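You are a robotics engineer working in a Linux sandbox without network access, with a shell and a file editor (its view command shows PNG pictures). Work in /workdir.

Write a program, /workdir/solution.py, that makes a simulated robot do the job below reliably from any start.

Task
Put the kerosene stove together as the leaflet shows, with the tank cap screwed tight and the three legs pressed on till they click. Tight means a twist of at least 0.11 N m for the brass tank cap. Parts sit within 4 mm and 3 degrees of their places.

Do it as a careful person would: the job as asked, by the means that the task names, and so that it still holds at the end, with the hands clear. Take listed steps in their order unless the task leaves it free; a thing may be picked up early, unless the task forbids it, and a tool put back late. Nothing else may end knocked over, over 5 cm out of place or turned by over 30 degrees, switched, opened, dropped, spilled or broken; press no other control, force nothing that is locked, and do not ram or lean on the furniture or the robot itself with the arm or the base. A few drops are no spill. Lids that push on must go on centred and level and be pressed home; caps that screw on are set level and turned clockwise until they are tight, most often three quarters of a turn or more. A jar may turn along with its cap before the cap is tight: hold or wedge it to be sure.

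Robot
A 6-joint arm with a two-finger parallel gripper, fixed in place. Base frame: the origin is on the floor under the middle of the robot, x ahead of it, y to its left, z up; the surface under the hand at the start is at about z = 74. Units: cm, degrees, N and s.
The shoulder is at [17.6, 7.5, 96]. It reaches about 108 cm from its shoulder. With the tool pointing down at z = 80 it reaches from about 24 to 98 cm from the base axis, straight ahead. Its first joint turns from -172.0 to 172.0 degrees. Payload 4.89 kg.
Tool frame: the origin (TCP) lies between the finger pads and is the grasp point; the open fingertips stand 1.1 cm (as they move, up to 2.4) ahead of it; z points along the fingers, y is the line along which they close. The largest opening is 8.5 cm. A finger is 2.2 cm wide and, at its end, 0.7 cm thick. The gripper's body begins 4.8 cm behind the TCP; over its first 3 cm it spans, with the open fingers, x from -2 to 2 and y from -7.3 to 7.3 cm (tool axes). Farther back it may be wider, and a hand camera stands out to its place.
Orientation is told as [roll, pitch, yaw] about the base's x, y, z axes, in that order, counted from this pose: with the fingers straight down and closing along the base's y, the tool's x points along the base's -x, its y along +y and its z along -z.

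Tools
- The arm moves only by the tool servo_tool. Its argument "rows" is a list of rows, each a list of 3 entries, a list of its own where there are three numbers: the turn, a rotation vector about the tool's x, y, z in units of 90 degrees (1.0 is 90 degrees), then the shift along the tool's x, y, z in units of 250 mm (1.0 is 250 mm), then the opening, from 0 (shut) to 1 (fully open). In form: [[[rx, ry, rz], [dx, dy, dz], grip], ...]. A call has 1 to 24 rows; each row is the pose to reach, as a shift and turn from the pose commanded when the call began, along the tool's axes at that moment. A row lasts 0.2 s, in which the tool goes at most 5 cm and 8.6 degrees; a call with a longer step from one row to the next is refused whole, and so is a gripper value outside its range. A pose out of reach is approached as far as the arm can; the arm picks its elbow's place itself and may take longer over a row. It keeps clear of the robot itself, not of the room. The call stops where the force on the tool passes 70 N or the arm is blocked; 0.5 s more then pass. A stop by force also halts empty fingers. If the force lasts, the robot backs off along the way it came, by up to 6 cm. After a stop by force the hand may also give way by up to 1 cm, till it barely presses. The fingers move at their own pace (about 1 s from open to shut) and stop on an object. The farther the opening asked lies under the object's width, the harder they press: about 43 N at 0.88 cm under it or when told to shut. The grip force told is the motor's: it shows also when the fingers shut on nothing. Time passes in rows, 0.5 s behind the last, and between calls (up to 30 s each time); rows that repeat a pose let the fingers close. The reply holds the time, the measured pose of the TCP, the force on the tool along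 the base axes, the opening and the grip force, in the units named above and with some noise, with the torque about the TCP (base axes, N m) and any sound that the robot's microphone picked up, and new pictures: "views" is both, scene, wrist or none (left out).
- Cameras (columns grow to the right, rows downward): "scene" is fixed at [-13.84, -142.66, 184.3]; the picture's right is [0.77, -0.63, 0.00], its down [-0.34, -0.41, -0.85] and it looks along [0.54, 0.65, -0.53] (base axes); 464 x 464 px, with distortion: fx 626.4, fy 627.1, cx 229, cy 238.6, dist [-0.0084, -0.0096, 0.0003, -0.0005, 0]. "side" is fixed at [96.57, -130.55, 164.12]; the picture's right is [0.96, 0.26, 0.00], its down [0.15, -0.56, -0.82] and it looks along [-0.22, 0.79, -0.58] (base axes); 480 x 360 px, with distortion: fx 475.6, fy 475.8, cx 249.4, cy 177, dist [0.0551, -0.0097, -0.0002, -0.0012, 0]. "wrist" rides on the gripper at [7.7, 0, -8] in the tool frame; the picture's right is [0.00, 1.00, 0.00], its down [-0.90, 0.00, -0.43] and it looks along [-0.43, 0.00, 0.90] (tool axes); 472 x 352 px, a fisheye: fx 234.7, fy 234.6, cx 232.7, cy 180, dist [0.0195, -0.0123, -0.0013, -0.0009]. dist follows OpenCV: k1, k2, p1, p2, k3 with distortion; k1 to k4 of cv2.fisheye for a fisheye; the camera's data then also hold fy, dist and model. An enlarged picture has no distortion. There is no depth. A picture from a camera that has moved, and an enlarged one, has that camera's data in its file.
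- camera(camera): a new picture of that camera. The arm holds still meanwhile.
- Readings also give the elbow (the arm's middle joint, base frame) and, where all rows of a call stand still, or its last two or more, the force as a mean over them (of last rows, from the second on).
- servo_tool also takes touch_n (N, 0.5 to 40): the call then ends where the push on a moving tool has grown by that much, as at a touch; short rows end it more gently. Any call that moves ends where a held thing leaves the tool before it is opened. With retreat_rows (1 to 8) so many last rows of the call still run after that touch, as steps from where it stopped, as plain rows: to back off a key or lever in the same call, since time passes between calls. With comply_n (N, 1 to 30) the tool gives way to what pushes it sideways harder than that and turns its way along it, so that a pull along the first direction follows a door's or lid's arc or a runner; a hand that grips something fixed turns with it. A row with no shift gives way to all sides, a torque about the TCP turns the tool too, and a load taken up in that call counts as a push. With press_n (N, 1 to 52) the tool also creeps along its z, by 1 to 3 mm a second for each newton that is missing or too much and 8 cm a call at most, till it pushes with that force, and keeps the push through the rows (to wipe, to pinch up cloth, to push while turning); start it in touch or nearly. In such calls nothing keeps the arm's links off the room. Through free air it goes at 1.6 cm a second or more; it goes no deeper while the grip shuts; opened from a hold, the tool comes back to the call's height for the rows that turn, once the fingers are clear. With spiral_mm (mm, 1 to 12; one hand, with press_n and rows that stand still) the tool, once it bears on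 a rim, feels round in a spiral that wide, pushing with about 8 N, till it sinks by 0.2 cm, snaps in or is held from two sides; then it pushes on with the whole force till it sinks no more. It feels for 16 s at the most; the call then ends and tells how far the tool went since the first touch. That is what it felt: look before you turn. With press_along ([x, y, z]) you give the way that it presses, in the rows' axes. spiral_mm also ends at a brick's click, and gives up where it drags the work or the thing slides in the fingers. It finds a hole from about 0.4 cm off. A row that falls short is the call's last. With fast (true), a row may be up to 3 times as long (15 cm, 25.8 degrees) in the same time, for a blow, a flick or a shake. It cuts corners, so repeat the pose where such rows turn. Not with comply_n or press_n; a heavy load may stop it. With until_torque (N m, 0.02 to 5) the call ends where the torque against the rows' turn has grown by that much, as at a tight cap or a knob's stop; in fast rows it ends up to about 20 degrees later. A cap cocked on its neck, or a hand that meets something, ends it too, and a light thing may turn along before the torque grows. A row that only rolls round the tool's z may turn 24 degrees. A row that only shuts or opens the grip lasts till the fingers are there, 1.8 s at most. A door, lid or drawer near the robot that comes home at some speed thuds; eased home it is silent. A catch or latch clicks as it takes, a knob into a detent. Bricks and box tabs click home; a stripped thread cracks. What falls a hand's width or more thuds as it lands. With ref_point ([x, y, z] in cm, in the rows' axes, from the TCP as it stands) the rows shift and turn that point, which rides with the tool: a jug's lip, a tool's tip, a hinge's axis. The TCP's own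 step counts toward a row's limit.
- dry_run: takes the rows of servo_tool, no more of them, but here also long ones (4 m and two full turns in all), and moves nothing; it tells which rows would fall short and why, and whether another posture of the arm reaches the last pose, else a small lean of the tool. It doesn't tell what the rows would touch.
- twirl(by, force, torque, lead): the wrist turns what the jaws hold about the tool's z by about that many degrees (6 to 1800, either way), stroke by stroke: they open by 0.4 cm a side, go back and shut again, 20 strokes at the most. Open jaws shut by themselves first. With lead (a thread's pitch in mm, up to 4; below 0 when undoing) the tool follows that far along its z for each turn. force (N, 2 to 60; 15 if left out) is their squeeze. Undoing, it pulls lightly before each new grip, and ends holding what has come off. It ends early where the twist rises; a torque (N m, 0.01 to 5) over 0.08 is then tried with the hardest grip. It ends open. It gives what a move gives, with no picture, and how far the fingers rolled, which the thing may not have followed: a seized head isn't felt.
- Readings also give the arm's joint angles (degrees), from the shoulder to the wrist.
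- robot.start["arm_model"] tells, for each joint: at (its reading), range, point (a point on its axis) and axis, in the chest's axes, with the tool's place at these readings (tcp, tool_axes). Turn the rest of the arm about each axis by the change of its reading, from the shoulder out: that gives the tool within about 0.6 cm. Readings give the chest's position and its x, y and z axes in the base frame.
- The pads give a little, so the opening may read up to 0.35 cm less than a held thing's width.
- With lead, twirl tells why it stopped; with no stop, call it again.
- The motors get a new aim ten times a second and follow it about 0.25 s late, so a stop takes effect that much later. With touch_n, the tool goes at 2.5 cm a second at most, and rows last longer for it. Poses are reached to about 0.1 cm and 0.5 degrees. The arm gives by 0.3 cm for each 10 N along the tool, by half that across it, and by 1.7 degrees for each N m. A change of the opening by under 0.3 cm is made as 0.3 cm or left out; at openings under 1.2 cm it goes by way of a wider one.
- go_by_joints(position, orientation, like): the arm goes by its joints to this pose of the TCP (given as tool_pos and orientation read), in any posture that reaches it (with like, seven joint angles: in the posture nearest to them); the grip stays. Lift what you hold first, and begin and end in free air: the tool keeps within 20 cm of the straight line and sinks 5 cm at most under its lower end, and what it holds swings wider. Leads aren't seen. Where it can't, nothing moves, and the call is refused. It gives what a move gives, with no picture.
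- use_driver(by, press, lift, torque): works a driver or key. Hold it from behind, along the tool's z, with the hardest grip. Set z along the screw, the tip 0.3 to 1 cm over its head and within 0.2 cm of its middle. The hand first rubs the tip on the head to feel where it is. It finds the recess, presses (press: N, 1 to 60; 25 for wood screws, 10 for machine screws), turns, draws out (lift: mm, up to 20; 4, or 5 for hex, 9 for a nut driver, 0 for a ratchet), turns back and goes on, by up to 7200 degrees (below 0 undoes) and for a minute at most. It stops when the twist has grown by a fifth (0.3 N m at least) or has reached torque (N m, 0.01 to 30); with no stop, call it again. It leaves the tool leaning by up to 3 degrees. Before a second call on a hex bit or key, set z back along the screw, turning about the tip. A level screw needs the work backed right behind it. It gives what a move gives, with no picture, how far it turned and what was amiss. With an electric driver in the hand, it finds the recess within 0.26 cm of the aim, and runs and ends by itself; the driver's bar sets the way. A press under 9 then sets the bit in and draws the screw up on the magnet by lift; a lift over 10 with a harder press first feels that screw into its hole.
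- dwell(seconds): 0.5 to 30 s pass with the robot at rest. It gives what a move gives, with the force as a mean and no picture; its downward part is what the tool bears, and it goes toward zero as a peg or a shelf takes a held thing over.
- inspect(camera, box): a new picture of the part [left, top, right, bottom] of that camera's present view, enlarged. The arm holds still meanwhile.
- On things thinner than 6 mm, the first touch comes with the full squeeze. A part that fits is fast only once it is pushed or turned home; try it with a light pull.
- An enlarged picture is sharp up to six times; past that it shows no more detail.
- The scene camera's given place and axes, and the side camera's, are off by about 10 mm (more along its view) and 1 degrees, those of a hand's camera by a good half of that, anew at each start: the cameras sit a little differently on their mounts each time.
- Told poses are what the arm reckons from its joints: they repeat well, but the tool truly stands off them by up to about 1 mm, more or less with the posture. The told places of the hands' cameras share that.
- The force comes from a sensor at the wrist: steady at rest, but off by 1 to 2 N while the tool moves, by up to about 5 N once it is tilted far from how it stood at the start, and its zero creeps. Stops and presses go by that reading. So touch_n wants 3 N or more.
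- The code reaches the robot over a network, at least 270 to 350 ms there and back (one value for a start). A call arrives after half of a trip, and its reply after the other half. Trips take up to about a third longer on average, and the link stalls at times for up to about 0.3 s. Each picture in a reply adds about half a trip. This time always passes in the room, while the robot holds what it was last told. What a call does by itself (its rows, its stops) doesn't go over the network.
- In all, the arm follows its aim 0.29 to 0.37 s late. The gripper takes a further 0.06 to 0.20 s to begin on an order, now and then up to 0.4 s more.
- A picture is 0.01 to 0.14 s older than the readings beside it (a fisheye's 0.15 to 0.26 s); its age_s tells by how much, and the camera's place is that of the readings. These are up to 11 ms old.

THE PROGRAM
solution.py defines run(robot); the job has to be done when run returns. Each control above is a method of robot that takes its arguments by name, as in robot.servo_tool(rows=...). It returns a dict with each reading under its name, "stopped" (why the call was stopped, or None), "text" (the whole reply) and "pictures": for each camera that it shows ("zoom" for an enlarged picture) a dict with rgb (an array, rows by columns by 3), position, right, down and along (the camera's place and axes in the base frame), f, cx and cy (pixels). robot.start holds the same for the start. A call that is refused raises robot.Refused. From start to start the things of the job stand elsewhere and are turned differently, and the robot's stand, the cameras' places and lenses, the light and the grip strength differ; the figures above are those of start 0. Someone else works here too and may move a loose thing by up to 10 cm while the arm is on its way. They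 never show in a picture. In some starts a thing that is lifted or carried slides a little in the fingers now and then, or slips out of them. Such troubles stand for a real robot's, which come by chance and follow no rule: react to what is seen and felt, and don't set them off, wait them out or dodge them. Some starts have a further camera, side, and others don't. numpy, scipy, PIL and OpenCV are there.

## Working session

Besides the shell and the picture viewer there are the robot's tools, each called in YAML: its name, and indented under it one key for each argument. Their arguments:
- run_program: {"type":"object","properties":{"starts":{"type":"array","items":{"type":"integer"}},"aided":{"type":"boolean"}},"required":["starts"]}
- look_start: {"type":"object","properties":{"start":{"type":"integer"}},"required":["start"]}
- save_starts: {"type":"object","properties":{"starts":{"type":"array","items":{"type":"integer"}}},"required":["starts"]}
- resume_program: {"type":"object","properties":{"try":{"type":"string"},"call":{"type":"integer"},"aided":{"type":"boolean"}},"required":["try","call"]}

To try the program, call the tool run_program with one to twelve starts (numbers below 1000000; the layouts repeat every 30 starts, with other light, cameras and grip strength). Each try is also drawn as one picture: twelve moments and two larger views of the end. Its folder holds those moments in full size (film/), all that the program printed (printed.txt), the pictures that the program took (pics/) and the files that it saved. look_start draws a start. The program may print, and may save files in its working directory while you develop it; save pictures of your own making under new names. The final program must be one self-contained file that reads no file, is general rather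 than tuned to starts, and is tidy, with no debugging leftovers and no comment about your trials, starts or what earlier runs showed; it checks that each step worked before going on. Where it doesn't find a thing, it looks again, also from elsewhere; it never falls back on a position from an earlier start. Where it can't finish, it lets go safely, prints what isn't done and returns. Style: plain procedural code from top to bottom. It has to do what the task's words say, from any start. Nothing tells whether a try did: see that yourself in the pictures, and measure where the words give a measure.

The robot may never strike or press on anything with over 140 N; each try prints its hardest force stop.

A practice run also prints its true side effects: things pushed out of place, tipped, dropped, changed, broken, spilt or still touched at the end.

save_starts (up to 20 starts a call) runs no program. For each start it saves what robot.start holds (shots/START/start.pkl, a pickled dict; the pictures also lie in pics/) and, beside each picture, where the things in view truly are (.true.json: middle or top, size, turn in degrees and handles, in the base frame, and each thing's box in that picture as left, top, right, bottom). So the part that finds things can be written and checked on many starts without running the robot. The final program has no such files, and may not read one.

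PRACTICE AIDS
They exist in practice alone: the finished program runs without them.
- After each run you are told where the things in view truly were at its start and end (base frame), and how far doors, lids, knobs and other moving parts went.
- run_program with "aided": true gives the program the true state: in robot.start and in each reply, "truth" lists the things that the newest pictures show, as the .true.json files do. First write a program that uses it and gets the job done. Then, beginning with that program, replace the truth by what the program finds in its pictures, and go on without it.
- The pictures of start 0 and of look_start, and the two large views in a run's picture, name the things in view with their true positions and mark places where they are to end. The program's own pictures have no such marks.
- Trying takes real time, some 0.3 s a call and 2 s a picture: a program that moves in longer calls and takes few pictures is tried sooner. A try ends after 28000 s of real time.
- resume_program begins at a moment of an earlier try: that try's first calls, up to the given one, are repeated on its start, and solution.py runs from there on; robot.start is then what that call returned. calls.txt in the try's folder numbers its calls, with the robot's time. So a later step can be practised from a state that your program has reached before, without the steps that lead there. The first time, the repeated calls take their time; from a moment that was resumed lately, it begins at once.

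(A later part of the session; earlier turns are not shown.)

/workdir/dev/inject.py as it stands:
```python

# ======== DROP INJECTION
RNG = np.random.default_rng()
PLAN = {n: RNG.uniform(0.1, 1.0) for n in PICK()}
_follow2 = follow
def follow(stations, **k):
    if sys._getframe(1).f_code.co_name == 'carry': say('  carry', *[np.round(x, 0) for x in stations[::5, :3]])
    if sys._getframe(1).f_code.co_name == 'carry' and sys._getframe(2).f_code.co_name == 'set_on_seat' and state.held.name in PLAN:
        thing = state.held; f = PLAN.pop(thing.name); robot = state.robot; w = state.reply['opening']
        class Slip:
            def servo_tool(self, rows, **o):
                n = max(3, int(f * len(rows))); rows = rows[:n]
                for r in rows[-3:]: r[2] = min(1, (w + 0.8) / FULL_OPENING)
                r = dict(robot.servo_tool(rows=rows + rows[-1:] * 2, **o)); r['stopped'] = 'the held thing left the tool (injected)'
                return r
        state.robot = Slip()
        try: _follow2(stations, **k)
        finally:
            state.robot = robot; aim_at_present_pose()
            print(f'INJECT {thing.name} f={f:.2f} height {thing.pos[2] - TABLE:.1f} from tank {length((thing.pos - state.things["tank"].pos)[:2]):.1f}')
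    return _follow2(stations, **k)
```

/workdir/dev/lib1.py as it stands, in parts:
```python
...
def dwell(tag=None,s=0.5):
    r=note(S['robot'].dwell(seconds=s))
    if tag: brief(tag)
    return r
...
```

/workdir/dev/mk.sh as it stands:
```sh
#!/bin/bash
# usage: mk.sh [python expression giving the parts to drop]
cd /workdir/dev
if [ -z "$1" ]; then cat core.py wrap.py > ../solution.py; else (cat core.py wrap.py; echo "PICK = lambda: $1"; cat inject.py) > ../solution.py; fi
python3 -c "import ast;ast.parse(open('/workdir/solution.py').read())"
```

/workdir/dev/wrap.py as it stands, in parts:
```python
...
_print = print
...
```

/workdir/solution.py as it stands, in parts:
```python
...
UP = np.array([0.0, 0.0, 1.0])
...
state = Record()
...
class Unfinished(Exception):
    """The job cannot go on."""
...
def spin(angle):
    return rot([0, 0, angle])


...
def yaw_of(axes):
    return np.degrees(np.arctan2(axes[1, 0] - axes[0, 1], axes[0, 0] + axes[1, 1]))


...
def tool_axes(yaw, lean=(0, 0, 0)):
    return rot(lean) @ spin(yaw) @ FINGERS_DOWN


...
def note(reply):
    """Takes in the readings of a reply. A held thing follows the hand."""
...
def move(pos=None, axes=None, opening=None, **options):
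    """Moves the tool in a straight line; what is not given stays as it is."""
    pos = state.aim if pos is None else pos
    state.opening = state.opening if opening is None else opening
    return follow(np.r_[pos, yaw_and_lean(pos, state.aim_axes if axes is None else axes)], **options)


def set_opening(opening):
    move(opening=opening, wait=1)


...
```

run_program:
  starts: [102,103,104,105,106,107,108,109,110,111,112,113]

```text
start 102: the program ran to its end; ended at 791 s after 352 calls; force stops 0; side effects: none; picture: runs/035_start102/film.png
truly, at the start (base frame, cm): stove tank middle [65.0, 5.0, 79.1], turned -90.0 degrees; narrow flame sleeve middle [54.2, -28.6, 77.3], turned -91.0 degrees; wide flame sleeve middle [43.0, -31.5, 78.1], turned 174.0 degrees; heat jacket middle [71.8, -43.0, 78.9], turned -106.0 degrees; flame spreader middle [38.4, -2.6, 75.1], turned -41.0 degrees; stove top ring middle [75.0, 36.8, 74.8], turned -71.0 degrees; pan support middle [73.8, -19.4, 75.6], turned -37.0 degrees; brass tank cap middle [36.1, 41.0, 74.7], turned -155.0 degrees; stove leg middle [44.3, 33.8, 82.6], turned -58.0 degrees; stove leg middle [47.4, 28.9, 82.6], turned -58.0 degrees; stove leg middle [50.5, 24.0, 82.6], turned -58.0 degrees
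truly, at the end (base frame, cm): stove tank middle [64.9, 4.3, 79.1], turned -92.0 degrees; narrow flame sleeve middle [64.9, 4.4, 86.7], turned -77.0 degrees; wide flame sleeve middle [64.9, 4.3, 87.5], turned -140.0 degrees; heat jacket middle [64.8, 4.3, 88.3], turned -62.0 degrees; flame spreader middle [64.8, 4.3, 90.5], turned -12.0 degrees; stove top ring middle [64.9, 4.3, 93.0], turned -93.0 degrees; pan support middle [64.9, 4.3, 94.1], turned -3.0 degrees; brass tank cap middle [54.5, 2.9, 81.2], turned 174.0 degrees; stove leg middle [59.1, -4.8, 86.2], turned -29.0 degrees; stove leg middle [59.8, 13.9, 86.2], turned -74.0 degrees; stove leg middle [75.6, 3.9, 86.2], turned 35.0 degrees; stove leaflet middle [95.6, 5.8, 87.3], turned -91.0 degrees; peg board middle [47.4, 28.9, 75.4], turned -58.0 degrees
94 Again: the cap left the fingers.
141 Again: the cap left the fingers.
369 Again: the spreader is no longer where it was seen.
788 The stove is put together.
cpu 56 pics 117

start 103: the program ran to its end; ended at 659 s after 285 calls; force stops 0; side effects: none; picture: runs/035_start103/film.png
truly, at the start (base frame, cm): stove tank middle [73.6, -12.4, 79.1], turned -101.0 degrees; narrow flame sleeve middle [41.9, -42.1, 77.3], turned -69.0 degrees; wide flame sleeve middle [50.5, -59.7, 78.1], turned -20.0 degrees; heat jacket middle [71.4, -65.3, 78.9], turned 84.0 degrees; flame spreader middle [49.1, -9.1, 75.1], turned -40.0 degrees; stove top ring middle [77.5, 22.0, 74.8], turned 90.0 degrees; pan support middle [75.8, -40.5, 75.6], turned -66.0 degrees; brass tank cap middle [44.5, 1.9, 74.7], turned 81.0 degrees; stove leg middle [59.5, 18.3, 82.6], turned -90.0 degrees; stove leg middle [59.5, 12.5, 82.6], turned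 -90.0 degrees; stove leg middle [59.5, 6.7, 82.6], turned -90.0 degrees; peg board middle [59.5, 12.5, 75.4], turned -90.0 degrees
truly, at the end (base frame, cm): stove tank middle [73.4, -12.2, 79.1], turned -102.0 degrees; narrow flame sleeve middle [73.5, -12.3, 86.7], turned -9.0 degrees; wide flame sleeve middle [73.5, -12.1, 87.5], turned 40.0 degrees; heat jacket middle [73.5, -12.2, 88.3], turned 173.0 degrees; flame spreader middle [73.5, -12.3, 90.5], turned -14.0 degrees; stove top ring middle [73.4, -12.3, 93.0], turned 18.0 degrees; pan support middle [73.5, -12.3, 94.1], turned -12.0 degrees; brass tank cap middle [63.0, -11.9, 81.2], turned 100.0 degrees; stove leg middle [66.2, -20.3, 86.2], turned -42.0 degrees; stove leg middle [70.1, -2.0, 86.2], turned 121.0 degrees; stove leg middle [84.0, -14.5, 86.2], turned 23.0 degrees; stove leaflet middle [100.4, -19.5, 87.3], turned -90.0 degrees; peg board middle [59.5, 12.5, 75.4], turned -90.0 degrees
657 The stove is put together.
cpu 50 pics 96

start 104: the program ran to its end; ended at 644 s after 296 calls; force stops 0; side effects: none; picture: runs/035_start104/film.png
truly, at the start (base frame, cm): stove tank middle [66.9, -1.1, 79.1], turned -90.0 degrees; narrow flame sleeve middle [51.8, -28.9, 77.3], turned -173.0 degrees; wide flame sleeve middle [59.0, -55.9, 78.1], turned 6.0 degrees; heat jacket middle [77.6, -53.1, 78.9], turned 74.0 degrees; flame spreader middle [45.5, -7.4, 75.1], turned -13.0 degrees; stove top ring middle [72.9, 37.1, 74.8], turned 7.0 degrees; pan support middle [72.6, -29.3, 75.6], turned -50.0 degrees; brass tank cap middle [42.3, 15.9, 74.7], turned 166.0 degrees; stove leg middle [52.5, 29.5, 82.6], turned -90.0 degrees; stove leg middle [52.5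, 23.7, 82.6], turned -90.0 degrees; stove leg middle [52.4, 17.9, 82.6], turned -90.0 degrees; peg board middle [52.5, 23.7, 75.4], turned -90.0 degrees
truly, at the end (base frame, cm): stove tank middle [67.2, -1.8, 79.1], turned -94.0 degrees; narrow flame sleeve middle [67.1, -1.8, 86.7], turned -127.0 degrees; wide flame sleeve middle [67.3, -1.8, 87.5], turned 65.0 degrees; heat jacket middle [67.1, -1.7, 88.3], turned 118.0 degrees; flame spreader middle [67.1, -1.8, 90.5], turned 14.0 degrees; stove top ring middle [67.1, -1.8, 93.0], turned 26.0 degrees; pan support middle [67.1, -1.8, 94.1], turned -4.0 degrees; brass tank cap middle [56.8, -2.9, 81.2], turned -167.0 degrees; stove leg middle [61.2, -10.8, 86.2], turned -49.0 degrees; stove leg middle [62.4, 7.9, 86.2], turned 131.0 degrees; stove leg middle [78.0, -2.5, 86.2], turned -119.0 degrees; stove leaflet middle [95.0, -6.3, 87.3], turned -90.0 degrees; peg board middle [52.5, 23.7, 75.4], turned -90.0 degrees
641 The stove is put together.
cpu 48 pics 97

start 105: the program ran to its end; ended at 627 s after 284 calls; force stops 0; side effects: none; picture: runs/035_start105/film.png
truly, at the start (base frame, cm): stove tank middle [75.0, 0.0, 79.1], turned -90.0 degrees; narrow flame sleeve middle [53.7, -39.6, 77.3], turned 52.0 degrees; wide flame sleeve middle [69.7, -44.0, 78.1], turned -102.0 degrees; heat jacket middle [91.1, -48.8, 78.9], turned 88.0 degrees; flame spreader middle [55.8, -26.7, 75.1], turned -20.0 degrees; stove top ring middle [83.0, 29.0, 74.8], turned -70.0 degrees; pan support middle [84.0, -23.5, 75.6], turned -45.0 degrees; brass tank cap middle [57.3, 13.4, 74.7], turned 127.0 degrees; stove leg middle [64.5, 33.3, 82.6], turned -90.0 degrees; stove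 leg middle [64.5, 27.5, 82.6], turned -90.0 degrees; stove leg middle [64.5, 21.7, 82.6], turned -90.0 degrees; peg board middle [64.5, 27.5, 75.4], turned -90.0 degrees
truly, at the end (base frame, cm): stove tank middle [75.0, -0.2, 79.1], turned -91.0 degrees; narrow flame sleeve middle [75.0, -0.3, 86.7], turned 97.0 degrees; wide flame sleeve middle [75.0, -0.2, 87.5], turned -56.0 degrees; heat jacket middle [75.0, -0.3, 88.3], turned -151.0 degrees; flame spreader middle [75.0, -0.2, 90.5], turned 14.0 degrees; stove top ring middle [75.0, -0.3, 93.0], turned -92.0 degrees; pan support middle [75.0, -0.3, 94.1], turned -1.0 degrees; brass tank cap middle [64.7, -1.8, 81.2], turned 132.0 degrees; stove leg middle [69.4, -9.5, 86.2], turned -43.0 degrees; stove leg middle [69.7, 9.2, 86.2], turned 133.0 degrees; stove leg middle [85.7, -0.5, 86.2], turned -117.0 degrees; stove leaflet middle [104.9, 0.0, 87.3], turned -90.0 degrees; peg board middle [64.4, 27.5, 75.4], turned -90.0 degrees
624 The stove is put together.
cpu 46 pics 95

start 106: the program ran to its end; ended at 684 s after 299 calls; force stops 0; side effects: none; picture: runs/035_start106/film.png
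truly, at the start (base frame, cm): stove tank middle [73.0, -3.3, 79.1], turned -86.0 degrees; narrow flame sleeve middle [59.3, -39.7, 77.3], turned -101.0 degrees; wide flame sleeve middle [62.3, -58.0, 78.1], turned -47.0 degrees; heat jacket middle [82.3, -50.2, 78.9], turned -91.0 degrees; flame spreader middle [53.5, -2.4, 75.1], turned -177.0 degrees; stove top ring middle [84.1, 34.8, 74.8], turned 167.0 degrees; pan support middle [79.0, -28.5, 75.6], turned -45.0 degrees; brass tank cap middle [44.7, 9.7, 74.7], turned 108.0 degrees; stove leg middle [59.5, 28.3, 82.6], turned -90.0 degrees; stove leg middle [59.5, 22.5, 82.6], turned -90.0 degrees; stove leg middle [59.5, 16.7, 82.6], turned -90.0 degrees; peg board middle [59.5, 22.5, 75.4], turned -90.0 degrees
truly, at the end (base frame, cm): stove tank middle [73.1, -4.1, 79.1], turned -90.0 degrees; narrow flame sleeve middle [73.1, -4.1, 86.7], turned -56.0 degrees; wide flame sleeve middle [73.1, -4.1, 87.5], turned 14.0 degrees; heat jacket middle [73.1, -4.2, 88.3], turned -45.0 degrees; flame spreader middle [73.1, -4.2, 90.5], turned -165.0 degrees; stove top ring middle [73.0, -4.1, 93.0], turned 150.0 degrees; pan support middle [73.1, -4.1, 94.1], turned 0.0 degrees; brass tank cap middle [62.8, -5.9, 81.2], turned 111.0 degrees; stove leg middle [67.7, -13.5, 86.2], turned -44.0 degrees; stove leg middle [67.7, 5.2, 86.2], turned 134.0 degrees; stove leg middle [83.9, -4.1, 86.2], turned -116.0 degrees; stove leaflet middle [99.9, -5.0, 87.3], turned -90.0 degrees; peg board middle [59.5, 22.5, 75.4], turned -90.0 degrees
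329 Again: the jacket is no longer where it was seen.
681 The stove is put together.
cpu 46 pics 100

start 107: the program ran to its end; ended at 702 s after 310 calls; force stops 0; side effects: none; picture: runs/035_start107/film.png
truly, at the start (base frame, cm): stove tank middle [70.0, 5.0, 79.1], turned -90.0 degrees; narrow flame sleeve middle [60.2, -16.0, 77.3], turned 173.0 degrees; wide flame sleeve middle [50.8, -32.2, 78.1], turned 0.0 degrees; heat jacket middle [72.5, -44.0, 78.9], turned -171.0 degrees; flame spreader middle [51.3, -3.7, 75.1], turned 178.0 degrees; stove top ring middle [75.1, 35.6, 74.8], turned -75.0 degrees; pan support middle [79.0, -18.5, 75.6], turned -45.0 degrees; brass tank cap middle [55.6, 45.9, 74.7], turned -126.0 degrees; stove leg middle [44.7, 32.8, 82.6], turned -58.0 degrees; stove leg middle [47.7, 27.8, 82.6], turned -58.0 degrees; stove leg middle [50.8, 22.9, 82.6], turned -58.0 degrees; peg board middle [47.7, 27.8, 75.4], turned -58.0 degrees
truly, at the end (base frame, cm): stove tank middle [69.6, 4.8, 79.1], turned -92.0 degrees; narrow flame sleeve middle [69.5, 4.8, 86.7], turned -156.0 degrees; wide flame sleeve middle [69.5, 4.8, 87.5], turned 53.0 degrees; heat jacket middle [69.7, 4.6, 88.3], turned -128.0 degrees; flame spreader middle [69.5, 4.7, 90.5], turned -169.0 degrees; stove top ring middle [69.6, 4.8, 93.0], turned -91.0 degrees; pan support middle [69.7, 4.8, 94.1], turned -2.0 degrees; brass tank cap middle [59.3, 3.3, 81.2], turned -151.0 degrees; stove leg middle [63.9, -4.4, 86.2], turned -30.0 degrees; stove leg middle [64.5, 14.3, 86.2], turned -74.0 degrees; stove leg middle [80.4, 4.4, 86.2], turned 35.0 degrees; stove leaflet middle [100.3, 3.6, 87.3], turned -90.0 degrees
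299 Again: the wide sleeve left the fingers.
700 The stove is put together.
cpu 50 pics 105

start 108: the program ran to its end; ended at 620 s after 283 calls; force stops 0; side effects: none; picture: runs/035_start108/film.png
truly, at the start (base frame, cm): stove tank middle [65.0, -10.0, 79.1], turned -90.0 degrees; narrow flame sleeve middle [53.8, -39.7, 77.3], turned 136.0 degrees; wide flame sleeve middle [67.7, -57.3, 78.1], turned 36.0 degrees; heat jacket middle [84.7, -58.5, 78.9], turned 95.0 degrees; flame spreader middle [42.0, -7.3, 75.1], turned -41.0 degrees; stove top ring middle [74.1, 20.6, 74.8], turned -71.0 degrees; pan support middle [74.0, -33.5, 75.6], turned -45.0 degrees; brass tank cap middle [38.7, 3.2, 74.7], turned -134.0 degrees; stove leg middle [54.5, 23.3, 82.6], turned -90.0 degrees; stove leg middle [54.5, 17.5, 82.6], turned -90.0 degrees; stove leg middle [54.5, 11.7, 82.6], turned -90.0 degrees; peg board middle [54.5, 17.5, 75.4], turned -90.0 degrees
truly, at the end (base frame, cm): stove tank middle [65.0, -10.0, 79.1], turned -90.0 degrees; narrow flame sleeve middle [65.0, -10.1, 86.7], turned -179.0 degrees; wide flame sleeve middle [65.2, -10.0, 87.5], turned 99.0 degrees; heat jacket middle [65.1, -10.0, 88.3], turned -138.0 degrees; flame spreader middle [65.0, -10.0, 90.5], turned -14.0 degrees; stove top ring middle [65.0, -10.1, 93.0], turned -91.0 degrees; pan support middle [65.1, -10.1, 94.1], turned -1.0 degrees; brass tank cap middle [54.8, -11.8, 81.2], turned -131.0 degrees; stove leg middle [59.6, -19.3, 86.2], turned -41.0 degrees; stove leg middle [59.7, -0.6, 86.2], turned 128.0 degrees; stove leg middle [75.8, -10.1, 86.2], turned -116.0 degrees; stove leaflet middle [95.7, -12.1, 87.3], turned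 -89.0 degrees; peg board middle [54.5, 17.5, 75.4], turned -90.0 degrees
617 The stove is put together.
cpu 49 pics 95

start 109: the program ran to its end; ended at 621 s after 286 calls; force stops 0; side effects: none; picture: runs/035_start109/film.png
truly, at the start (base frame, cm): stove tank middle [65.9, -5.7, 79.1], turned -87.0 degrees; narrow flame sleeve middle [52.5, -34.2, 77.3], turned 75.0 degrees; wide flame sleeve middle [46.2, -59.5, 78.1], turned 116.0 degrees; heat jacket middle [71.7, -60.4, 78.9], turned 92.0 degrees; flame spreader middle [43.7, -13.7, 75.1], turned -37.0 degrees; stove top ring middle [82.7, 29.3, 74.8], turned 6.0 degrees; pan support middle [72.4, -34.8, 75.6], turned -33.0 degrees; brass tank cap middle [52.9, 37.8, 74.7], turned -71.0 degrees; stove leg middle [46.6, 14.3, 82.6], turned -112.0 degrees; stove leg middle [44.4, 8.9, 82.6], turned -112.0 degrees; stove leg middle [42.3, 3.5, 82.6], turned -112.0 degrees
truly, at the end (base frame, cm): stove tank middle [65.8, -5.8, 79.1], turned -89.0 degrees; narrow flame sleeve middle [65.9, -5.8, 86.7], turned 119.0 degrees; wide flame sleeve middle [65.8, -5.7, 87.5], turned -169.0 degrees; heat jacket middle [65.8, -5.8, 88.3], turned 152.0 degrees; flame spreader middle [65.9, -5.8, 90.5], turned 0.0 degrees; stove top ring middle [65.7, -5.8, 93.0], turned 32.0 degrees; pan support middle [65.7, -5.8, 94.1], turned 1.0 degrees; brass tank cap middle [55.6, -7.8, 81.2], turned -102.0 degrees; stove leg middle [60.6, -15.3, 86.2], turned -51.0 degrees; stove leg middle [60.2, 3.4, 86.2], turned 130.0 degrees; stove leg middle [76.6, -5.6, 86.2], turned -120.0 degrees; stove leaflet middle [96.4, -10.3, 87.3], turned -90.0 degrees; peg board middle [44.4, 8.9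, 75.4], turned -112.0 degrees
618 The stove is put together.
cpu 48 pics 95

start 110: the program ran to its end; ended at 620 s after 290 calls; force stops 0; side effects: none; picture: runs/035_start110/film.png
truly, at the start (base frame, cm): stove tank middle [70.0, 0.0, 79.1], turned -90.0 degrees; narrow flame sleeve middle [45.8, -21.0, 77.3], turned -81.0 degrees; wide flame sleeve middle [53.6, -49.6, 78.1], turned 174.0 degrees; heat jacket middle [76.3, -50.7, 78.9], turned -106.0 degrees; flame spreader middle [49.8, 3.9, 75.1], turned -115.0 degrees; stove top ring middle [78.5, 32.9, 74.8], turned -72.0 degrees; pan support middle [79.0, -23.5, 75.6], turned -45.0 degrees; brass tank cap middle [56.1, 39.3, 74.7], turned 69.0 degrees; stove leg middle [43.6, 26.4, 82.6], turned -61.0 degrees; stove leg middle [46.4, 21.4, 82.6], turned -61.0 degrees; stove leg middle [49.2, 16.3, 82.6], turned -61.0 degrees
truly, at the end (base frame, cm): stove tank middle [70.1, -0.6, 79.1], turned -94.0 degrees; narrow flame sleeve middle [70.2, -0.6, 86.7], turned -36.0 degrees; wide flame sleeve middle [70.1, -0.6, 87.5], turned -127.0 degrees; heat jacket middle [70.2, -0.6, 88.3], turned -61.0 degrees; flame spreader middle [70.1, -0.6, 90.5], turned -104.0 degrees; stove top ring middle [70.2, -0.7, 93.0], turned -94.0 degrees; pan support middle [70.2, -0.6, 94.1], turned -4.0 degrees; brass tank cap middle [59.8, -1.7, 81.2], turned 37.0 degrees; stove leg middle [64.1, -9.5, 86.2], turned -35.0 degrees; stove leg middle [65.4, 9.1, 86.2], turned -80.0 degrees; stove leg middle [80.9, -1.4, 86.2], turned 31.0 degrees; stove leaflet middle [101.2, -1.5, 87.3], turned -90.0 degrees
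617 The stove is put together.
cpu 48 pics 95

start 111: the program ran to its end; ended at 632 s after 285 calls; force stops 0; side effects: none; picture: runs/035_start111/film.png
truly, at the start (base frame, cm): stove tank middle [70.1, 8.1, 79.1], turned -92.0 degrees; narrow flame sleeve middle [51.5, -22.8, 77.3], turned -113.0 degrees; wide flame sleeve middle [64.8, -44.3, 78.1], turned 177.0 degrees; heat jacket middle [83.7, -44.3, 78.9], turned -68.0 degrees; flame spreader middle [49.8, -6.3, 75.1], turned -43.0 degrees; stove top ring middle [86.4, 44.7, 74.8], turned 25.0 degrees; pan support middle [75.0, -20.2, 75.6], turned -39.0 degrees; brass tank cap middle [66.6, 49.4, 74.7], turned 67.0 degrees; stove leg middle [51.2, 39.3, 82.6], turned -82.0 degrees; stove leg middle [52.0, 33.6, 82.6], turned -82.0 degrees; stove leg middle [52.8, 27.8, 82.6], turned -82.0 degrees
truly, at the end (base frame, cm): stove tank middle [70.2, 8.0, 79.1], turned -92.0 degrees; narrow flame sleeve middle [70.2, 8.0, 86.7], turned -68.0 degrees; wide flame sleeve middle [70.1, 8.0, 87.5], turned -138.0 degrees; heat jacket middle [70.2, 7.9, 88.3], turned -23.0 degrees; flame spreader middle [70.2, 8.0, 90.5], turned -30.0 degrees; stove top ring middle [70.2, 7.9, 93.0], turned 29.0 degrees; pan support middle [70.2, 8.0, 94.1], turned -2.0 degrees; brass tank cap middle [59.9, 6.5, 81.2], turned 44.0 degrees; stove leg middle [64.5, -1.2, 86.2], turned -54.0 degrees; stove leg middle [65.0, 17.5, 86.2], turned 127.0 degrees; stove leg middle [81.0, 7.7, 86.2], turned -123.0 degrees; stove leaflet middle [100.3, 3.9, 87.3], turned -90.0 degrees
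630 The stove is put together.
cpu 45 pics 95

start 112: the program ran to its end; ended at 610 s after 283 calls; force stops 0; side effects: none; picture: runs/035_start112/film.png
truly, at the start (base frame, cm): stove tank middle [70.0, -5.0, 79.1], turned -90.0 degrees; narrow flame sleeve middle [45.6, -38.3, 77.3], turned -128.0 degrees; wide flame sleeve middle [65.2, -54.7, 78.1], turned -102.0 degrees; heat jacket middle [88.6, -54.2, 78.9], turned 148.0 degrees; flame spreader middle [50.4, -17.2, 75.1], turned 114.0 degrees; stove top ring middle [74.9, 27.4, 74.8], turned -73.0 degrees; pan support middle [79.0, -28.5, 75.6], turned -45.0 degrees; brass tank cap middle [49.7, 0.9, 74.7], turned 8.0 degrees; stove leg middle [53.7, 29.9, 82.6], turned -86.0 degrees; stove leg middle [54.2, 24.1, 82.6], turned -86.0 degrees; stove leg middle [54.6, 18.3, 82.6], turned -86.0 degrees; peg board middle [54.2, 24.1, 75.4], turned -86.0 degrees
truly, at the end (base frame, cm): stove tank middle [70.0, -5.0, 79.1], turned -91.0 degrees; narrow flame sleeve middle [70.0, -5.0, 86.7], turned -67.0 degrees; wide flame sleeve middle [70.1, -5.1, 87.5], turned -41.0 degrees; heat jacket middle [70.0, -5.0, 88.3], turned -89.0 degrees; flame spreader middle [69.9, -5.0, 90.5], turned 150.0 degrees; stove top ring middle [70.0, -5.0, 93.0], turned -91.0 degrees; pan support middle [70.0, -5.0, 94.1], turned -1.0 degrees; brass tank cap middle [59.7, -6.7, 81.2], turned 28.0 degrees; stove leg middle [64.5, -14.3, 86.2], turned -40.0 degrees; stove leg middle [64.7, 4.4, 86.2], turned 139.0 degrees; stove leg middle [80.8, -5.1, 86.2], turned -111.0 degrees; stove leaflet middle [101.1, -4.9, 87.3], turned -91.0 degrees
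607 The stove is put together.
cpu 49 pics 95

start 113: the program ran to its end; ended at 647 s after 293 calls; force stops 0; side effects: none; picture: runs/035_start113/film.png
truly, at the start (base frame, cm): stove tank middle [71.6, 0.3, 79.1], turned -93.0 degrees; narrow flame sleeve middle [50.4, -21.6, 77.3], turned 145.0 degrees; wide flame sleeve middle [59.0, -44.1, 78.1], turned -74.0 degrees; heat jacket middle [80.0, -52.6, 78.9], turned -71.0 degrees; flame spreader middle [47.5, 4.8, 75.1], turned -137.0 degrees; stove top ring middle [80.8, 36.9, 74.8], turned -10.0 degrees; pan support middle [75.0, -25.9, 75.6], turned 0.0 degrees; brass tank cap middle [81.1, 18.2, 74.7], turned 67.0 degrees; stove leg middle [55.4, 31.7, 82.6], turned -86.0 degrees; stove leg middle [55.8, 25.9, 82.6], turned -86.0 degrees; stove leg middle [56.2, 20.1, 82.6], turned -86.0 degrees; peg board middle [55.8, 25.9, 75.4], turned -86.0 degrees
truly, at the end (base frame, cm): stove tank middle [71.6, 0.3, 79.1], turned -94.0 degrees; narrow flame sleeve middle [71.7, 0.3, 86.7], turned -170.0 degrees; wide flame sleeve middle [71.6, 0.2, 87.5], turned -28.0 degrees; heat jacket middle [71.6, 0.3, 88.3], turned -11.0 degrees; flame spreader middle [71.6, 0.2, 90.5], turned -135.0 degrees; stove top ring middle [71.6, 0.2, 93.1], turned 27.0 degrees; pan support middle [71.6, 0.3, 94.1], turned 87.0 degrees; brass tank cap middle [61.2, -0.9, 81.2], turned 60.0 degrees; stove leg middle [65.6, -8.7, 86.2], turned -42.0 degrees; stove leg middle [66.8, 9.9, 86.2], turned 135.0 degrees; stove leg middle [82.3, -0.4, 86.2], turned -114.0 degrees; stove leaflet middle [99.8, -3.6, 87.3], turned -90.0 degrees
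644 The stove is put together.
cpu 46 pics 96
```

```bash
cd /workdir; for s in 102 104 106 108 110 113; do echo "== $s"; grep -E "twirl|move screw_tight" runs/035_start$s/trace.txt | cut -c1-520; done
```

```text
== 102
 233.3   move screw_tight p=[54.6, 2.94, 83.22] o=[0.4, -0.1, -118.7] F=[5.2, 2.5, 3.3] w=2.85  None
 233.3   twirl {'by': 400, 'force': 30, 'torque': 0.17, 'lead': 2} time: 263.3 | tool_pos: [54.47, 2.94, 83.13] | orientation: [-0.2, -0.3, -159.0] | contact_force: [0.8, 0.2, 0.1] | mean force: [0.85, -0.05, -0.01] | wrist_torque: [-0.03, 0.09, -0.01] | opening: 4.25 | finger_force: 0.0 | joint angles: [-12.6, 15.2, 0.0, 123.9, 138.7, 89.9, 146.4] | elbow: [17.0, -1.72, 137.0] | chest position: [-0.01, 0.0, 96.0] | chest axes: [[1.0, 0.0, 0.0], [0.0, 1.0, 0.0], [0.0, 0.0, 1.0]] | finge
 263.3   twirl {'by': 400, 'force': 30, 'torque': 0.17, 'lead': 2} time: 300.0 | tool_pos: [54.46, 2.9, 83.13] | orientation: [0.2, -0.2, 2.5] | contact_force: [0.4, 0.1, -0.4] | mean force: [0.15, -0.04, -0.51] | wrist_torque: [-0.01, 0.03, -0.02] | opening: 4.25 | finger_force: 0.0 | joint angles: [-12.8, 15.0, 0.0, 124.3, 139.5, 89.7, -15.3] | elbow: [16.91, -1.68, 137.01] | chest position: [-0.01, 0.0, 96.0] | chest axes: [[1.0, 0.0, 0.0], [0.0, 1.0, 0.0], [0.0, 0.0, 1.0]] | fingers
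== 104
 131.3   move screw_tight p=[56.75, -2.84, 83.3] o=[0.0, 0.8, -120.1] F=[0.0, 3.6, 4.6] w=2.88  None
 131.3   twirl {'by': 400, 'force': 30, 'torque': 0.17, 'lead': 2} time: 163.1 | tool_pos: [56.7, -2.86, 83.24] | orientation: [-0.8, 0.8, -159.9] | contact_force: [-0.5, 0.6, -0.5] | mean force: [-0.58, 0.62, -1.21] | wrist_torque: [-0.08, -0.09, -0.02] | opening: 4.25 | finger_force: 0.1 | joint angles: [-19.1, 17.3, 0.0, 120.8, 138.2, 88.9, 140.8] | elbow: [18.21, -3.51, 136.6] | chest position: [0.0, 0.01, 95.99] | chest axes: [[1.0, 0.0, 0.0], [0.0, 1.0, 0.0], [0.0, 0.0, 1.0]] | fi
 163.1   twirl {'by': 400, 'force': 30, 'torque': 0.17, 'lead': 2} time: 200.3 | tool_pos: [56.65, -2.83, 83.2] | orientation: [0.9, 0.1, -11.2] | contact_force: [-0.1, 0.4, -0.6] | mean force: [-0.08, 0.28, -0.38] | wrist_torque: [-0.04, -0.02, 0.01] | opening: 4.28 | finger_force: 0.1 | joint angles: [-19.0, 17.4, 0.0, 120.6, 137.8, 89.1, -7.7] | elbow: [18.21, -3.51, 136.6] | chest position: [0.0, 0.01, 95.99] | chest axes: [[1.0, 0.0, 0.0], [0.0, 1.0, 0.0], [0.0, 0.0, 1.0]] | finger
== 106
 110.4   move screw_tight p=[62.92, -5.81, 83.38] o=[-0.2, -0.4, -120.4] F=[-3.0, -1.3, 3.3] w=2.89  None
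 110.4   twirl {'by': 400, 'force': 30, 'torque': 0.17, 'lead': 2} time: 140.8 | tool_pos: [62.95, -5.78, 83.2] | orientation: [-0.6, -0.3, -160.4] | contact_force: [-0.5, 0.0, 0.2] | mean force: [-0.42, -0.34, 0.12] | wrist_torque: [-0.02, -0.06, 0.0] | opening: 4.25 | finger_force: 0.1 | joint angles: [-19.5, 24.5, 0.0, 109.4, 133.3, 89.7, 140.9] | elbow: [22.81, -5.2, 134.7] | chest position: [-0.01, -0.01, 96.0] | chest axes: [[1.0, 0.0, 0.0], [0.0, 1.0, 0.0], [0.0, 0.0, 1.0]] | fin
 140.8   twirl {'by': 400, 'force': 30, 'torque': 0.17, 'lead': 2} time: 177.7 | tool_pos: [62.89, -5.81, 83.06] | orientation: [0.6, 1.0, -4.1] | contact_force: [-0.2, -0.2, 0.4] | mean force: [-0.13, -0.19, 0.38] | wrist_torque: [0.02, -0.03, 0.02] | opening: 4.29 | finger_force: 0.0 | joint angles: [-19.5, 24.7, 0.0, 109.1, 132.6, 89.7, -15.4] | elbow: [23.0, -5.29, 134.61] | chest position: [-0.01, -0.01, 96.0] | chest axes: [[1.0, 0.0, 0.0], [0.0, 1.0, 0.0], [0.0, 0.0, 1.0]] | fing
== 108
 118.4   move screw_tight p=[54.79, -11.93, 83.42] o=[-0.2, -0.2, -120.2] F=[-0.9, 0.3, 3.2] w=2.85  None
 118.4   twirl {'by': 400, 'force': 30, 'torque': 0.17, 'lead': 2} time: 149.8 | tool_pos: [54.8, -11.89, 83.27] | orientation: [-0.3, 0.2, -159.8] | contact_force: [0.0, -0.4, 0.0] | mean force: [0.25, -0.65, 0.19] | wrist_torque: [0.06, 0.02, 0.0] | opening: 4.24 | finger_force: 0.0 | joint angles: [-29.3, 16.8, 0.0, 121.4, 138.0, 89.7, 130.5] | elbow: [16.99, -5.4, 136.71] | chest position: [0.01, 0.01, 96.0] | chest axes: [[1.0, 0.0, 0.0], [0.0, 1.0, 0.0], [0.0, 0.0, 1.0]] | fingers
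 149.8   twirl {'by': 400, 'force': 30, 'torque': 0.17, 'lead': 2} time: 177.5 | tool_pos: [54.75, -11.84, 83.22] | orientation: [0.0, 0.6, -118.9] | contact_force: [0.0, -0.4, -1.2] | mean force: [0.32, -0.36, -1.01] | wrist_torque: [0.06, 0.0, 0.01] | opening: 4.24 | finger_force: 0.0 | joint angles: [-29.5, 16.7, 0.0, 121.6, 138.3, 89.4, 89.5] | elbow: [16.99, -5.4, 136.71] | chest position: [0.01, 0.01, 96.0] | chest axes: [[1.0, 0.0, 0.0], [0.0, 1.0, 0.0], [0.0, 0.0, 1.0]] | finger
== 110
 106.6   move screw_tight p=[59.79, -1.78, 83.36] o=[-0.3, 0.3, -120.0] F=[-3.3, -1.0, 4.3] w=2.84  None
 106.6   twirl {'by': 400, 'force': 30, 'torque': 0.17, 'lead': 2} time: 137.3 | tool_pos: [59.79, -1.69, 83.23] | orientation: [0.0, 0.5, -159.8] | contact_force: [-0.1, 0.2, 0.8] | mean force: [-0.12, 0.23, 0.54] | wrist_torque: [-0.01, 0.01, 0.01] | opening: 4.22 | finger_force: 0.0 | joint angles: [-16.3, 20.6, 0.0, 115.9, 136.9, 89.7, 143.5] | elbow: [20.51, -3.5, 135.8] | chest position: [-0.0, -0.02, 96.01] | chest axes: [[1.0, 0.0, 0.0], [0.0, 1.0, 0.0], [0.0, 0.0, 1.0]] | finge
 137.3   twirl {'by': 400, 'force': 30, 'torque': 0.17, 'lead': 2} time: 174.9 | tool_pos: [59.77, -1.64, 83.18] | orientation: [0.4, -0.6, -9.8] | contact_force: [-0.2, -0.3, 0.8] | mean force: [-0.35, -0.07, 0.9] | wrist_torque: [0.05, -0.02, 0.03] | opening: 4.22 | finger_force: 0.1 | joint angles: [-16.4, 20.6, 0.0, 116.1, 137.2, 89.5, -6.6] | elbow: [20.51, -3.5, 135.8] | chest position: [-0.0, -0.02, 96.01] | chest axes: [[1.0, 0.0, 0.0], [0.0, 1.0, 0.0], [0.0, 0.0, 1.0]] | finger
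== 113
 109.3   move screw_tight p=[61.27, -0.9, 83.4] o=[-0.5, 0.0, -120.2] F=[-0.8, 0.3, 3.4] w=2.88  None
 109.3   twirl {'by': 400, 'force': 30, 'torque': 0.17, 'lead': 2} time: 139.1 | tool_pos: [61.29, -0.86, 83.2] | orientation: [-0.2, -0.1, -160.3] | contact_force: [-0.1, -0.1, -0.1] | mean force: [0.01, -0.04, -0.08] | wrist_torque: [0.02, -0.03, 0.01] | opening: 4.23 | finger_force: 0.1 | joint angles: [-14.9, 22.3, 0.0, 113.0, 135.1, 89.9, 145.4] | elbow: [21.79, -3.5, 135.3] | chest position: [0.02, 0.01, 96.01] | chest axes: [[1.0, 0.0, 0.0], [0.0, 1.0, 0.0], [0.0, 0.0, 1.0]] | fi
 139.1   twirl {'by': 400, 'force': 30, 'torque': 0.17, 'lead': 2} time: 175.1 | tool_pos: [61.26, -0.85, 83.16] | orientation: [0.4, -0.1, -0.1] | contact_force: [0.3, 0.1, 0.0] | mean force: [0.17, 0.19, 0.04] | wrist_torque: [-0.01, 0.03, 0.01] | opening: 4.28 | finger_force: 0.0 | joint angles: [-15.1, 22.2, 0.0, 113.3, 135.5, 89.6, -15.0] | elbow: [21.68, -3.5, 135.3] | chest position: [0.02, 0.01, 96.01] | chest axes: [[1.0, 0.0, 0.0], [0.0, 1.0, 0.0], [0.0, 0.0, 1.0]] | fingers r
```

View /workdir/runs/035_start102/film.png

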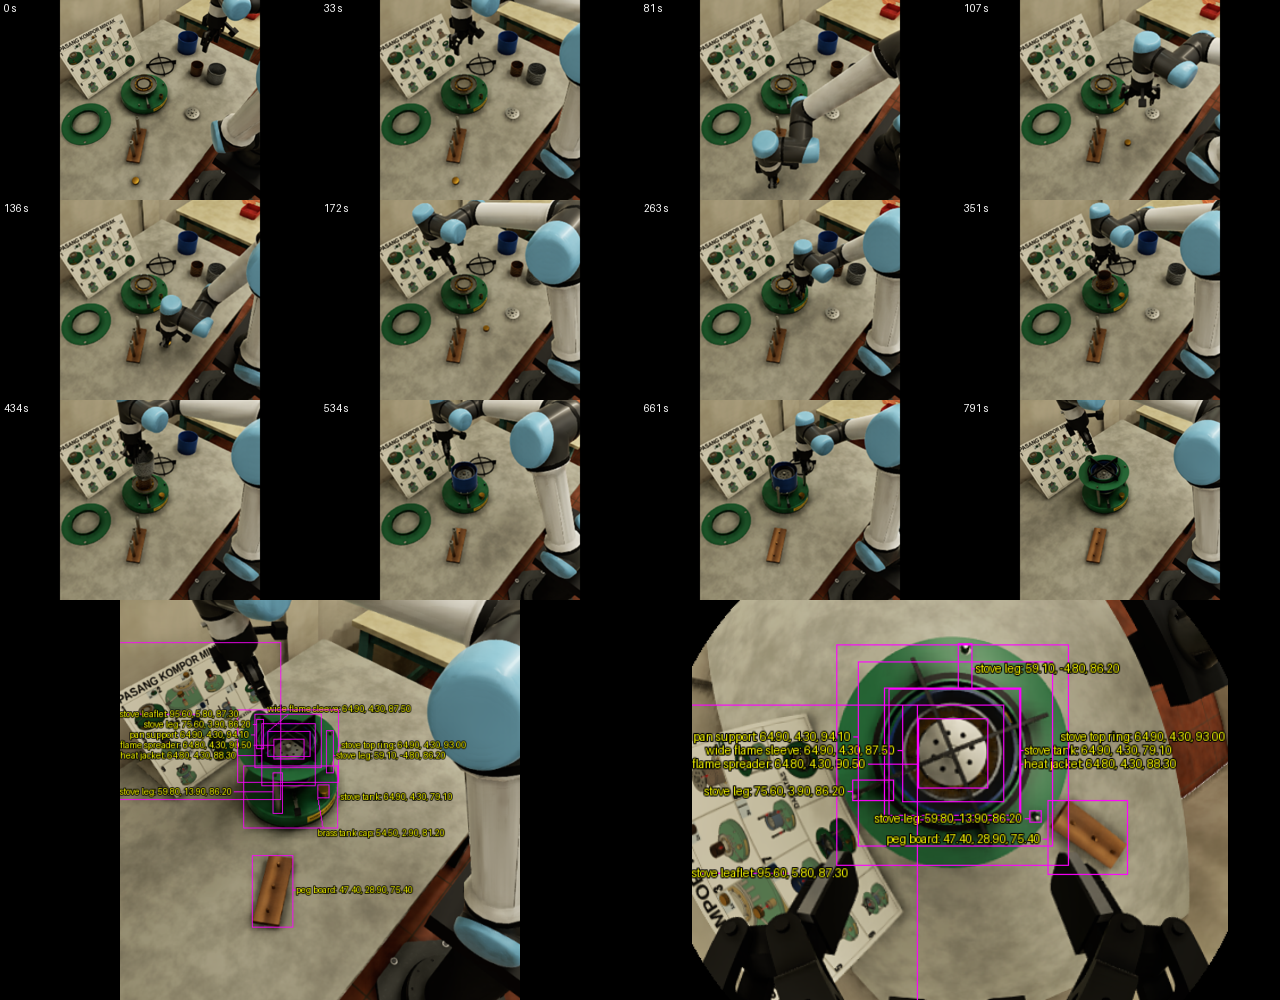

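```bash
cd /workdir; sed -i "s/say('  twirl', k, r\['text'\]\[:400\].replace('\\\\n', ' | '))/say('  twirl', k['by'], r.get('fingers rolled'), r['stopped'], r.get('heard'))/" dev/wrap.py; grep -n twirl dev/wrap.py; dev/mk.sh; cat >> solution.py <<'E'

_tight = screw_tight
def screw_tight():
    _tight()
    _print([t for t in TXT if 'twirl' in t])
    cap = state.things['cap']
    pos = np.r_[state.pos[:2], cap.pos[2] + 2.55]
    move(axes=tool_axes(0)); move(pos, step=1, touch_n=5)
    y0 = yaw_of(state.things['tank'].axes)
    set_opening(0); move(wait=3)
    t0 = np.mean([note(state.robot.dwell(seconds=0.5))['wrist_torque'][2] for _ in range(3)]); out = []
    for i in range(8):
        move(axes=spin(-1.0) @ state.aim_axes, wait=2)
        t = np.mean([note(state.robot.dwell(seconds=0.5))['wrist_torque'][2] for _ in range(2)]) - t0
        out.append((state.reply['orientation'][2], round(float(t), 3)))
        if abs(t) > 0.2: break
    _print('yaw, torque', out)
    set_opening(5); move(state.aim + 7 * UP)
    raise Unfinished('measured')
E
```

```text
53:                if n == 'twirl': say('  twirl', k['by'], r.get('fingers rolled'), r['stopped'], r.get('heard'))
```

run_program:
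  starts: [104,106,110,108]
  aided: true

```text
start 104: the program ran to its end; ended at 232 s after 85 calls; force stops 0; side effects: none; picture: runs/036_start104/film.png
truly, at the start (base frame, cm): stove tank middle [66.9, -1.1, 79.1], turned -90.0 degrees; narrow flame sleeve middle [51.8, -28.9, 77.3], turned -173.0 degrees; wide flame sleeve middle [59.0, -55.9, 78.1], turned 6.0 degrees; heat jacket middle [77.6, -53.1, 78.9], turned 74.0 degrees; flame spreader middle [45.5, -7.4, 75.1], turned -13.0 degrees; stove top ring middle [72.9, 37.1, 74.8], turned 7.0 degrees; pan support middle [72.6, -29.3, 75.6], turned -50.0 degrees; brass tank cap middle [42.3, 15.9, 74.7], turned 166.0 degrees; stove leg middle [52.5, 29.5, 82.6], turned -90.0 degrees; stove leg middle [52.5, 23.7, 82.6], turned -90.0 degrees; stove leg middle [52.4, 17.9, 82.6], turned -90.0 degrees; peg board middle [52.5, 23.7, 75.4], turned -90.0 degrees
truly, at the end (base frame, cm): stove tank middle [67.0, -1.6, 79.1], turned -92.0 degrees; narrow flame sleeve middle [51.8, -28.9, 77.3], turned -173.0 degrees; wide flame sleeve middle [59.0, -55.9, 78.1], turned 6.0 degrees; heat jacket middle [77.6, -53.1, 78.9], turned 74.0 degrees; flame spreader middle [45.5, -7.4, 75.1], turned -13.0 degrees; stove top ring middle [72.9, 37.1, 74.8], turned 7.0 degrees; pan support middle [72.6, -29.3, 75.6], turned -50.0 degrees; brass tank cap middle [56.7, -3.0, 81.2], turned -166.0 degrees; stove leg middle [52.5, 29.5, 82.6], turned -90.0 degrees; stove leg middle [52.5, 23.7, 82.6], turned -90.0 degrees; stove leg middle [52.4, 17.9, 82.6], turned -90.0 degrees; peg board middle [52.5, 23.7, 75.4], turned -90.0 degrees; stove leaflet middle [95.0, -6.3, 87.3], turned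 -90.0 degrees
[' 107.6   twirl 400 400.0 None None', ' 137.9   twirl 400 191.0 the twist at the wrist rose to the torque asked for None']
yaw, torque [(-0.8, 0.175), (-1.5, 0.19), (-2.7, 0.17), (-3.8, 0.185), (-4.5, 0.16), (-5.7, 0.18), (-6.6, 0.185), (-7.3, 0.515)]
228 Stopped: measured. Not done: cap, narrow sleeve, spreader, wide sleeve, jacket, leg 1, leg 2, leg 3, top ring, pan support
cpu 25 pics 20

start 106: the program ran to its end; ended at 232 s after 85 calls; force stops 0; side effects: none; picture: runs/036_start106/film.png
truly, at the start (base frame, cm): stove tank middle [73.0, -3.3, 79.1], turned -86.0 degrees; narrow flame sleeve middle [59.3, -39.7, 77.3], turned -101.0 degrees; wide flame sleeve middle [62.3, -58.0, 78.1], turned -47.0 degrees; heat jacket middle [82.3, -50.2, 78.9], turned -91.0 degrees; flame spreader middle [53.5, -2.4, 75.1], turned -177.0 degrees; stove top ring middle [84.1, 34.8, 74.8], turned 167.0 degrees; pan support middle [79.0, -28.5, 75.6], turned -45.0 degrees; brass tank cap middle [44.7, 9.7, 74.7], turned 108.0 degrees; stove leg middle [59.5, 28.3, 82.6], turned -90.0 degrees; stove leg middle [59.5, 22.5, 82.6], turned -90.0 degrees; stove leg middle [59.5, 16.7, 82.6], turned -90.0 degrees; peg board middle [59.5, 22.5, 75.4], turned -90.0 degrees
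truly, at the end (base frame, cm): stove tank middle [73.2, -3.9, 79.1], turned -90.0 degrees; narrow flame sleeve middle [59.3, -39.7, 77.3], turned -101.0 degrees; wide flame sleeve middle [62.3, -58.0, 78.1], turned -47.0 degrees; heat jacket middle [82.3, -50.2, 78.9], turned -91.0 degrees; flame spreader middle [53.5, -2.4, 75.1], turned -177.0 degrees; stove top ring middle [84.1, 34.8, 74.8], turned 167.0 degrees; pan support middle [79.0, -28.5, 75.6], turned -45.0 degrees; brass tank cap middle [62.9, -5.8, 81.2], turned 104.0 degrees; stove leg middle [59.5, 28.3, 82.6], turned -90.0 degrees; stove leg middle [59.5, 22.5, 82.6], turned -90.0 degrees; stove leg middle [59.5, 16.7, 82.6], turned -90.0 degrees; peg board middle [59.5, 22.5, 75.4], turned -90.0 degrees; stove leaflet middle [99.9, -5.0, 87.3], turned -90.0 degrees
[' 107.3   twirl 400 400.0 None None', ' 137.7   twirl 400 196.0 the twist at the wrist rose to the torque asked for None']
yaw, torque [(-0.6, 0.18), (-1.5, 0.165), (-2.8, 0.16), (-3.5, 0.145), (-4.7, 0.165), (-5.5, 0.185), (-6.8, 0.145), (-7.5, 0.195)]
229 Stopped: measured. Not done: cap, narrow sleeve, spreader, wide sleeve, jacket, leg 1, leg 2, leg 3, top ring, pan support
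cpu 25 pics 20

start 110: the program ran to its end; ended at 243 s after 93 calls; force stops 0; side effects: none; picture: runs/036_start110/film.png
truly, at the start (base frame, cm): stove tank middle [70.0, 0.0, 79.1], turned -90.0 degrees; narrow flame sleeve middle [45.8, -21.0, 77.3], turned -81.0 degrees; wide flame sleeve middle [53.6, -49.6, 78.1], turned 174.0 degrees; heat jacket middle [76.3, -50.7, 78.9], turned -106.0 degrees; flame spreader middle [49.8, 3.9, 75.1], turned -115.0 degrees; stove top ring middle [78.5, 32.9, 74.8], turned -72.0 degrees; pan support middle [79.0, -23.5, 75.6], turned -45.0 degrees; brass tank cap middle [56.1, 39.3, 74.7], turned 69.0 degrees; stove leg middle [43.6, 26.4, 82.6], turned -61.0 degrees; stove leg middle [46.4, 21.4, 82.6], turned -61.0 degrees; stove leg middle [49.2, 16.3, 82.6], turned -61.0 degrees
truly, at the end (base frame, cm): stove tank middle [70.0, 0.0, 79.1], turned -90.0 degrees; narrow flame sleeve middle [45.8, -21.0, 77.3], turned -81.0 degrees; wide flame sleeve middle [53.6, -49.6, 78.1], turned 174.0 degrees; heat jacket middle [76.3, -50.7, 78.9], turned -106.0 degrees; flame spreader middle [49.8, 3.9, 75.1], turned -115.0 degrees; stove top ring middle [78.5, 32.9, 74.8], turned -72.0 degrees; pan support middle [79.0, -23.5, 75.6], turned -45.0 degrees; brass tank cap middle [59.8, -1.9, 81.2], turned 43.0 degrees; stove leg middle [43.6, 26.4, 82.6], turned -61.0 degrees; stove leg middle [46.4, 21.4, 82.6], turned -61.0 degrees; stove leg middle [49.2, 16.3, 82.6], turned -61.0 degrees; peg board middle [46.4, 21.4, 75.4], turned -61.0 degrees; stove leaflet middle [101.2, -1.5, 87.3], turned -90.0 degrees
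76 Again: the cap is no longer where it was seen.
[' 118.0   twirl 400 400.0 None None', ' 148.8   twirl 400 210.0 the twist at the wrist rose to the torque asked for None']
yaw, torque [(-0.7, 0.162), (-1.6, 0.157), (-2.9, 0.162), (-3.6, 0.147), (-4.9, 0.167), (-5.6, 0.152), (-6.9, 0.167), (-7.4, 0.277)]
240 Stopped: measured. Not done: cap, narrow sleeve, spreader, wide sleeve, jacket, leg 1, leg 2, leg 3, top ring, pan support
cpu 24 pics 22

start 108: the program ran to its end; ended at 222 s after 79 calls; force stops 0; side effects: none; picture: runs/036_start108/film.png
truly, at the start (base frame, cm): stove tank middle [65.0, -10.0, 79.1], turned -90.0 degrees; narrow flame sleeve middle [53.8, -39.7, 77.3], turned 136.0 degrees; wide flame sleeve middle [67.7, -57.3, 78.1], turned 36.0 degrees; heat jacket middle [84.7, -58.5, 78.9], turned 95.0 degrees; flame spreader middle [42.0, -7.3, 75.1], turned -41.0 degrees; stove top ring middle [74.1, 20.6, 74.8], turned -71.0 degrees; pan support middle [74.0, -33.5, 75.6], turned -45.0 degrees; brass tank cap middle [38.7, 3.2, 74.7], turned -134.0 degrees; stove leg middle [54.5, 23.3, 82.6], turned -90.0 degrees; stove leg middle [54.5, 17.5, 82.6], turned -90.0 degrees; stove leg middle [54.5, 11.7, 82.6], turned -90.0 degrees; peg board middle [54.5, 17.5, 75.4], turned -90.0 degrees
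truly, at the end (base frame, cm): stove tank middle [65.0, -10.1, 79.1], turned -91.0 degrees; narrow flame sleeve middle [53.8, -39.7, 77.3], turned 136.0 degrees; wide flame sleeve middle [67.7, -57.3, 78.1], turned 36.0 degrees; heat jacket middle [84.7, -58.5, 78.9], turned 95.0 degrees; flame spreader middle [42.0, -7.3, 75.1], turned -41.0 degrees; stove top ring middle [74.1, 20.6, 74.8], turned -71.0 degrees; pan support middle [74.0, -33.5, 75.6], turned -45.0 degrees; brass tank cap middle [54.8, -11.7, 81.2], turned -136.0 degrees; stove leg middle [54.5, 23.3, 82.6], turned -90.0 degrees; stove leg middle [54.5, 17.5, 82.6], turned -90.0 degrees; stove leg middle [54.5, 11.7, 82.6], turned -90.0 degrees; peg board middle [54.5, 17.5, 75.4], turned -90.0 degrees; stove leaflet middle [95.7, -12.1, 87.3], turned -89.0 degrees
[' 109.5   twirl 400 400.0 None None', ' 140.9   twirl 400 148.0 the twist at the wrist rose to the torque asked for None']
yaw, torque [(-0.6, 0.018), (-1.7, 0.023), (-2.6, 0.013), (-3.7, 0.093), (-4.4, 0.148), (-5.2, 0.258)]
219 Stopped: measured. Not done: cap, narrow sleeve, spreader, wide sleeve, jacket, leg 1, leg 2, leg 3, top ring, pan support
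cpu 26 pics 20
```

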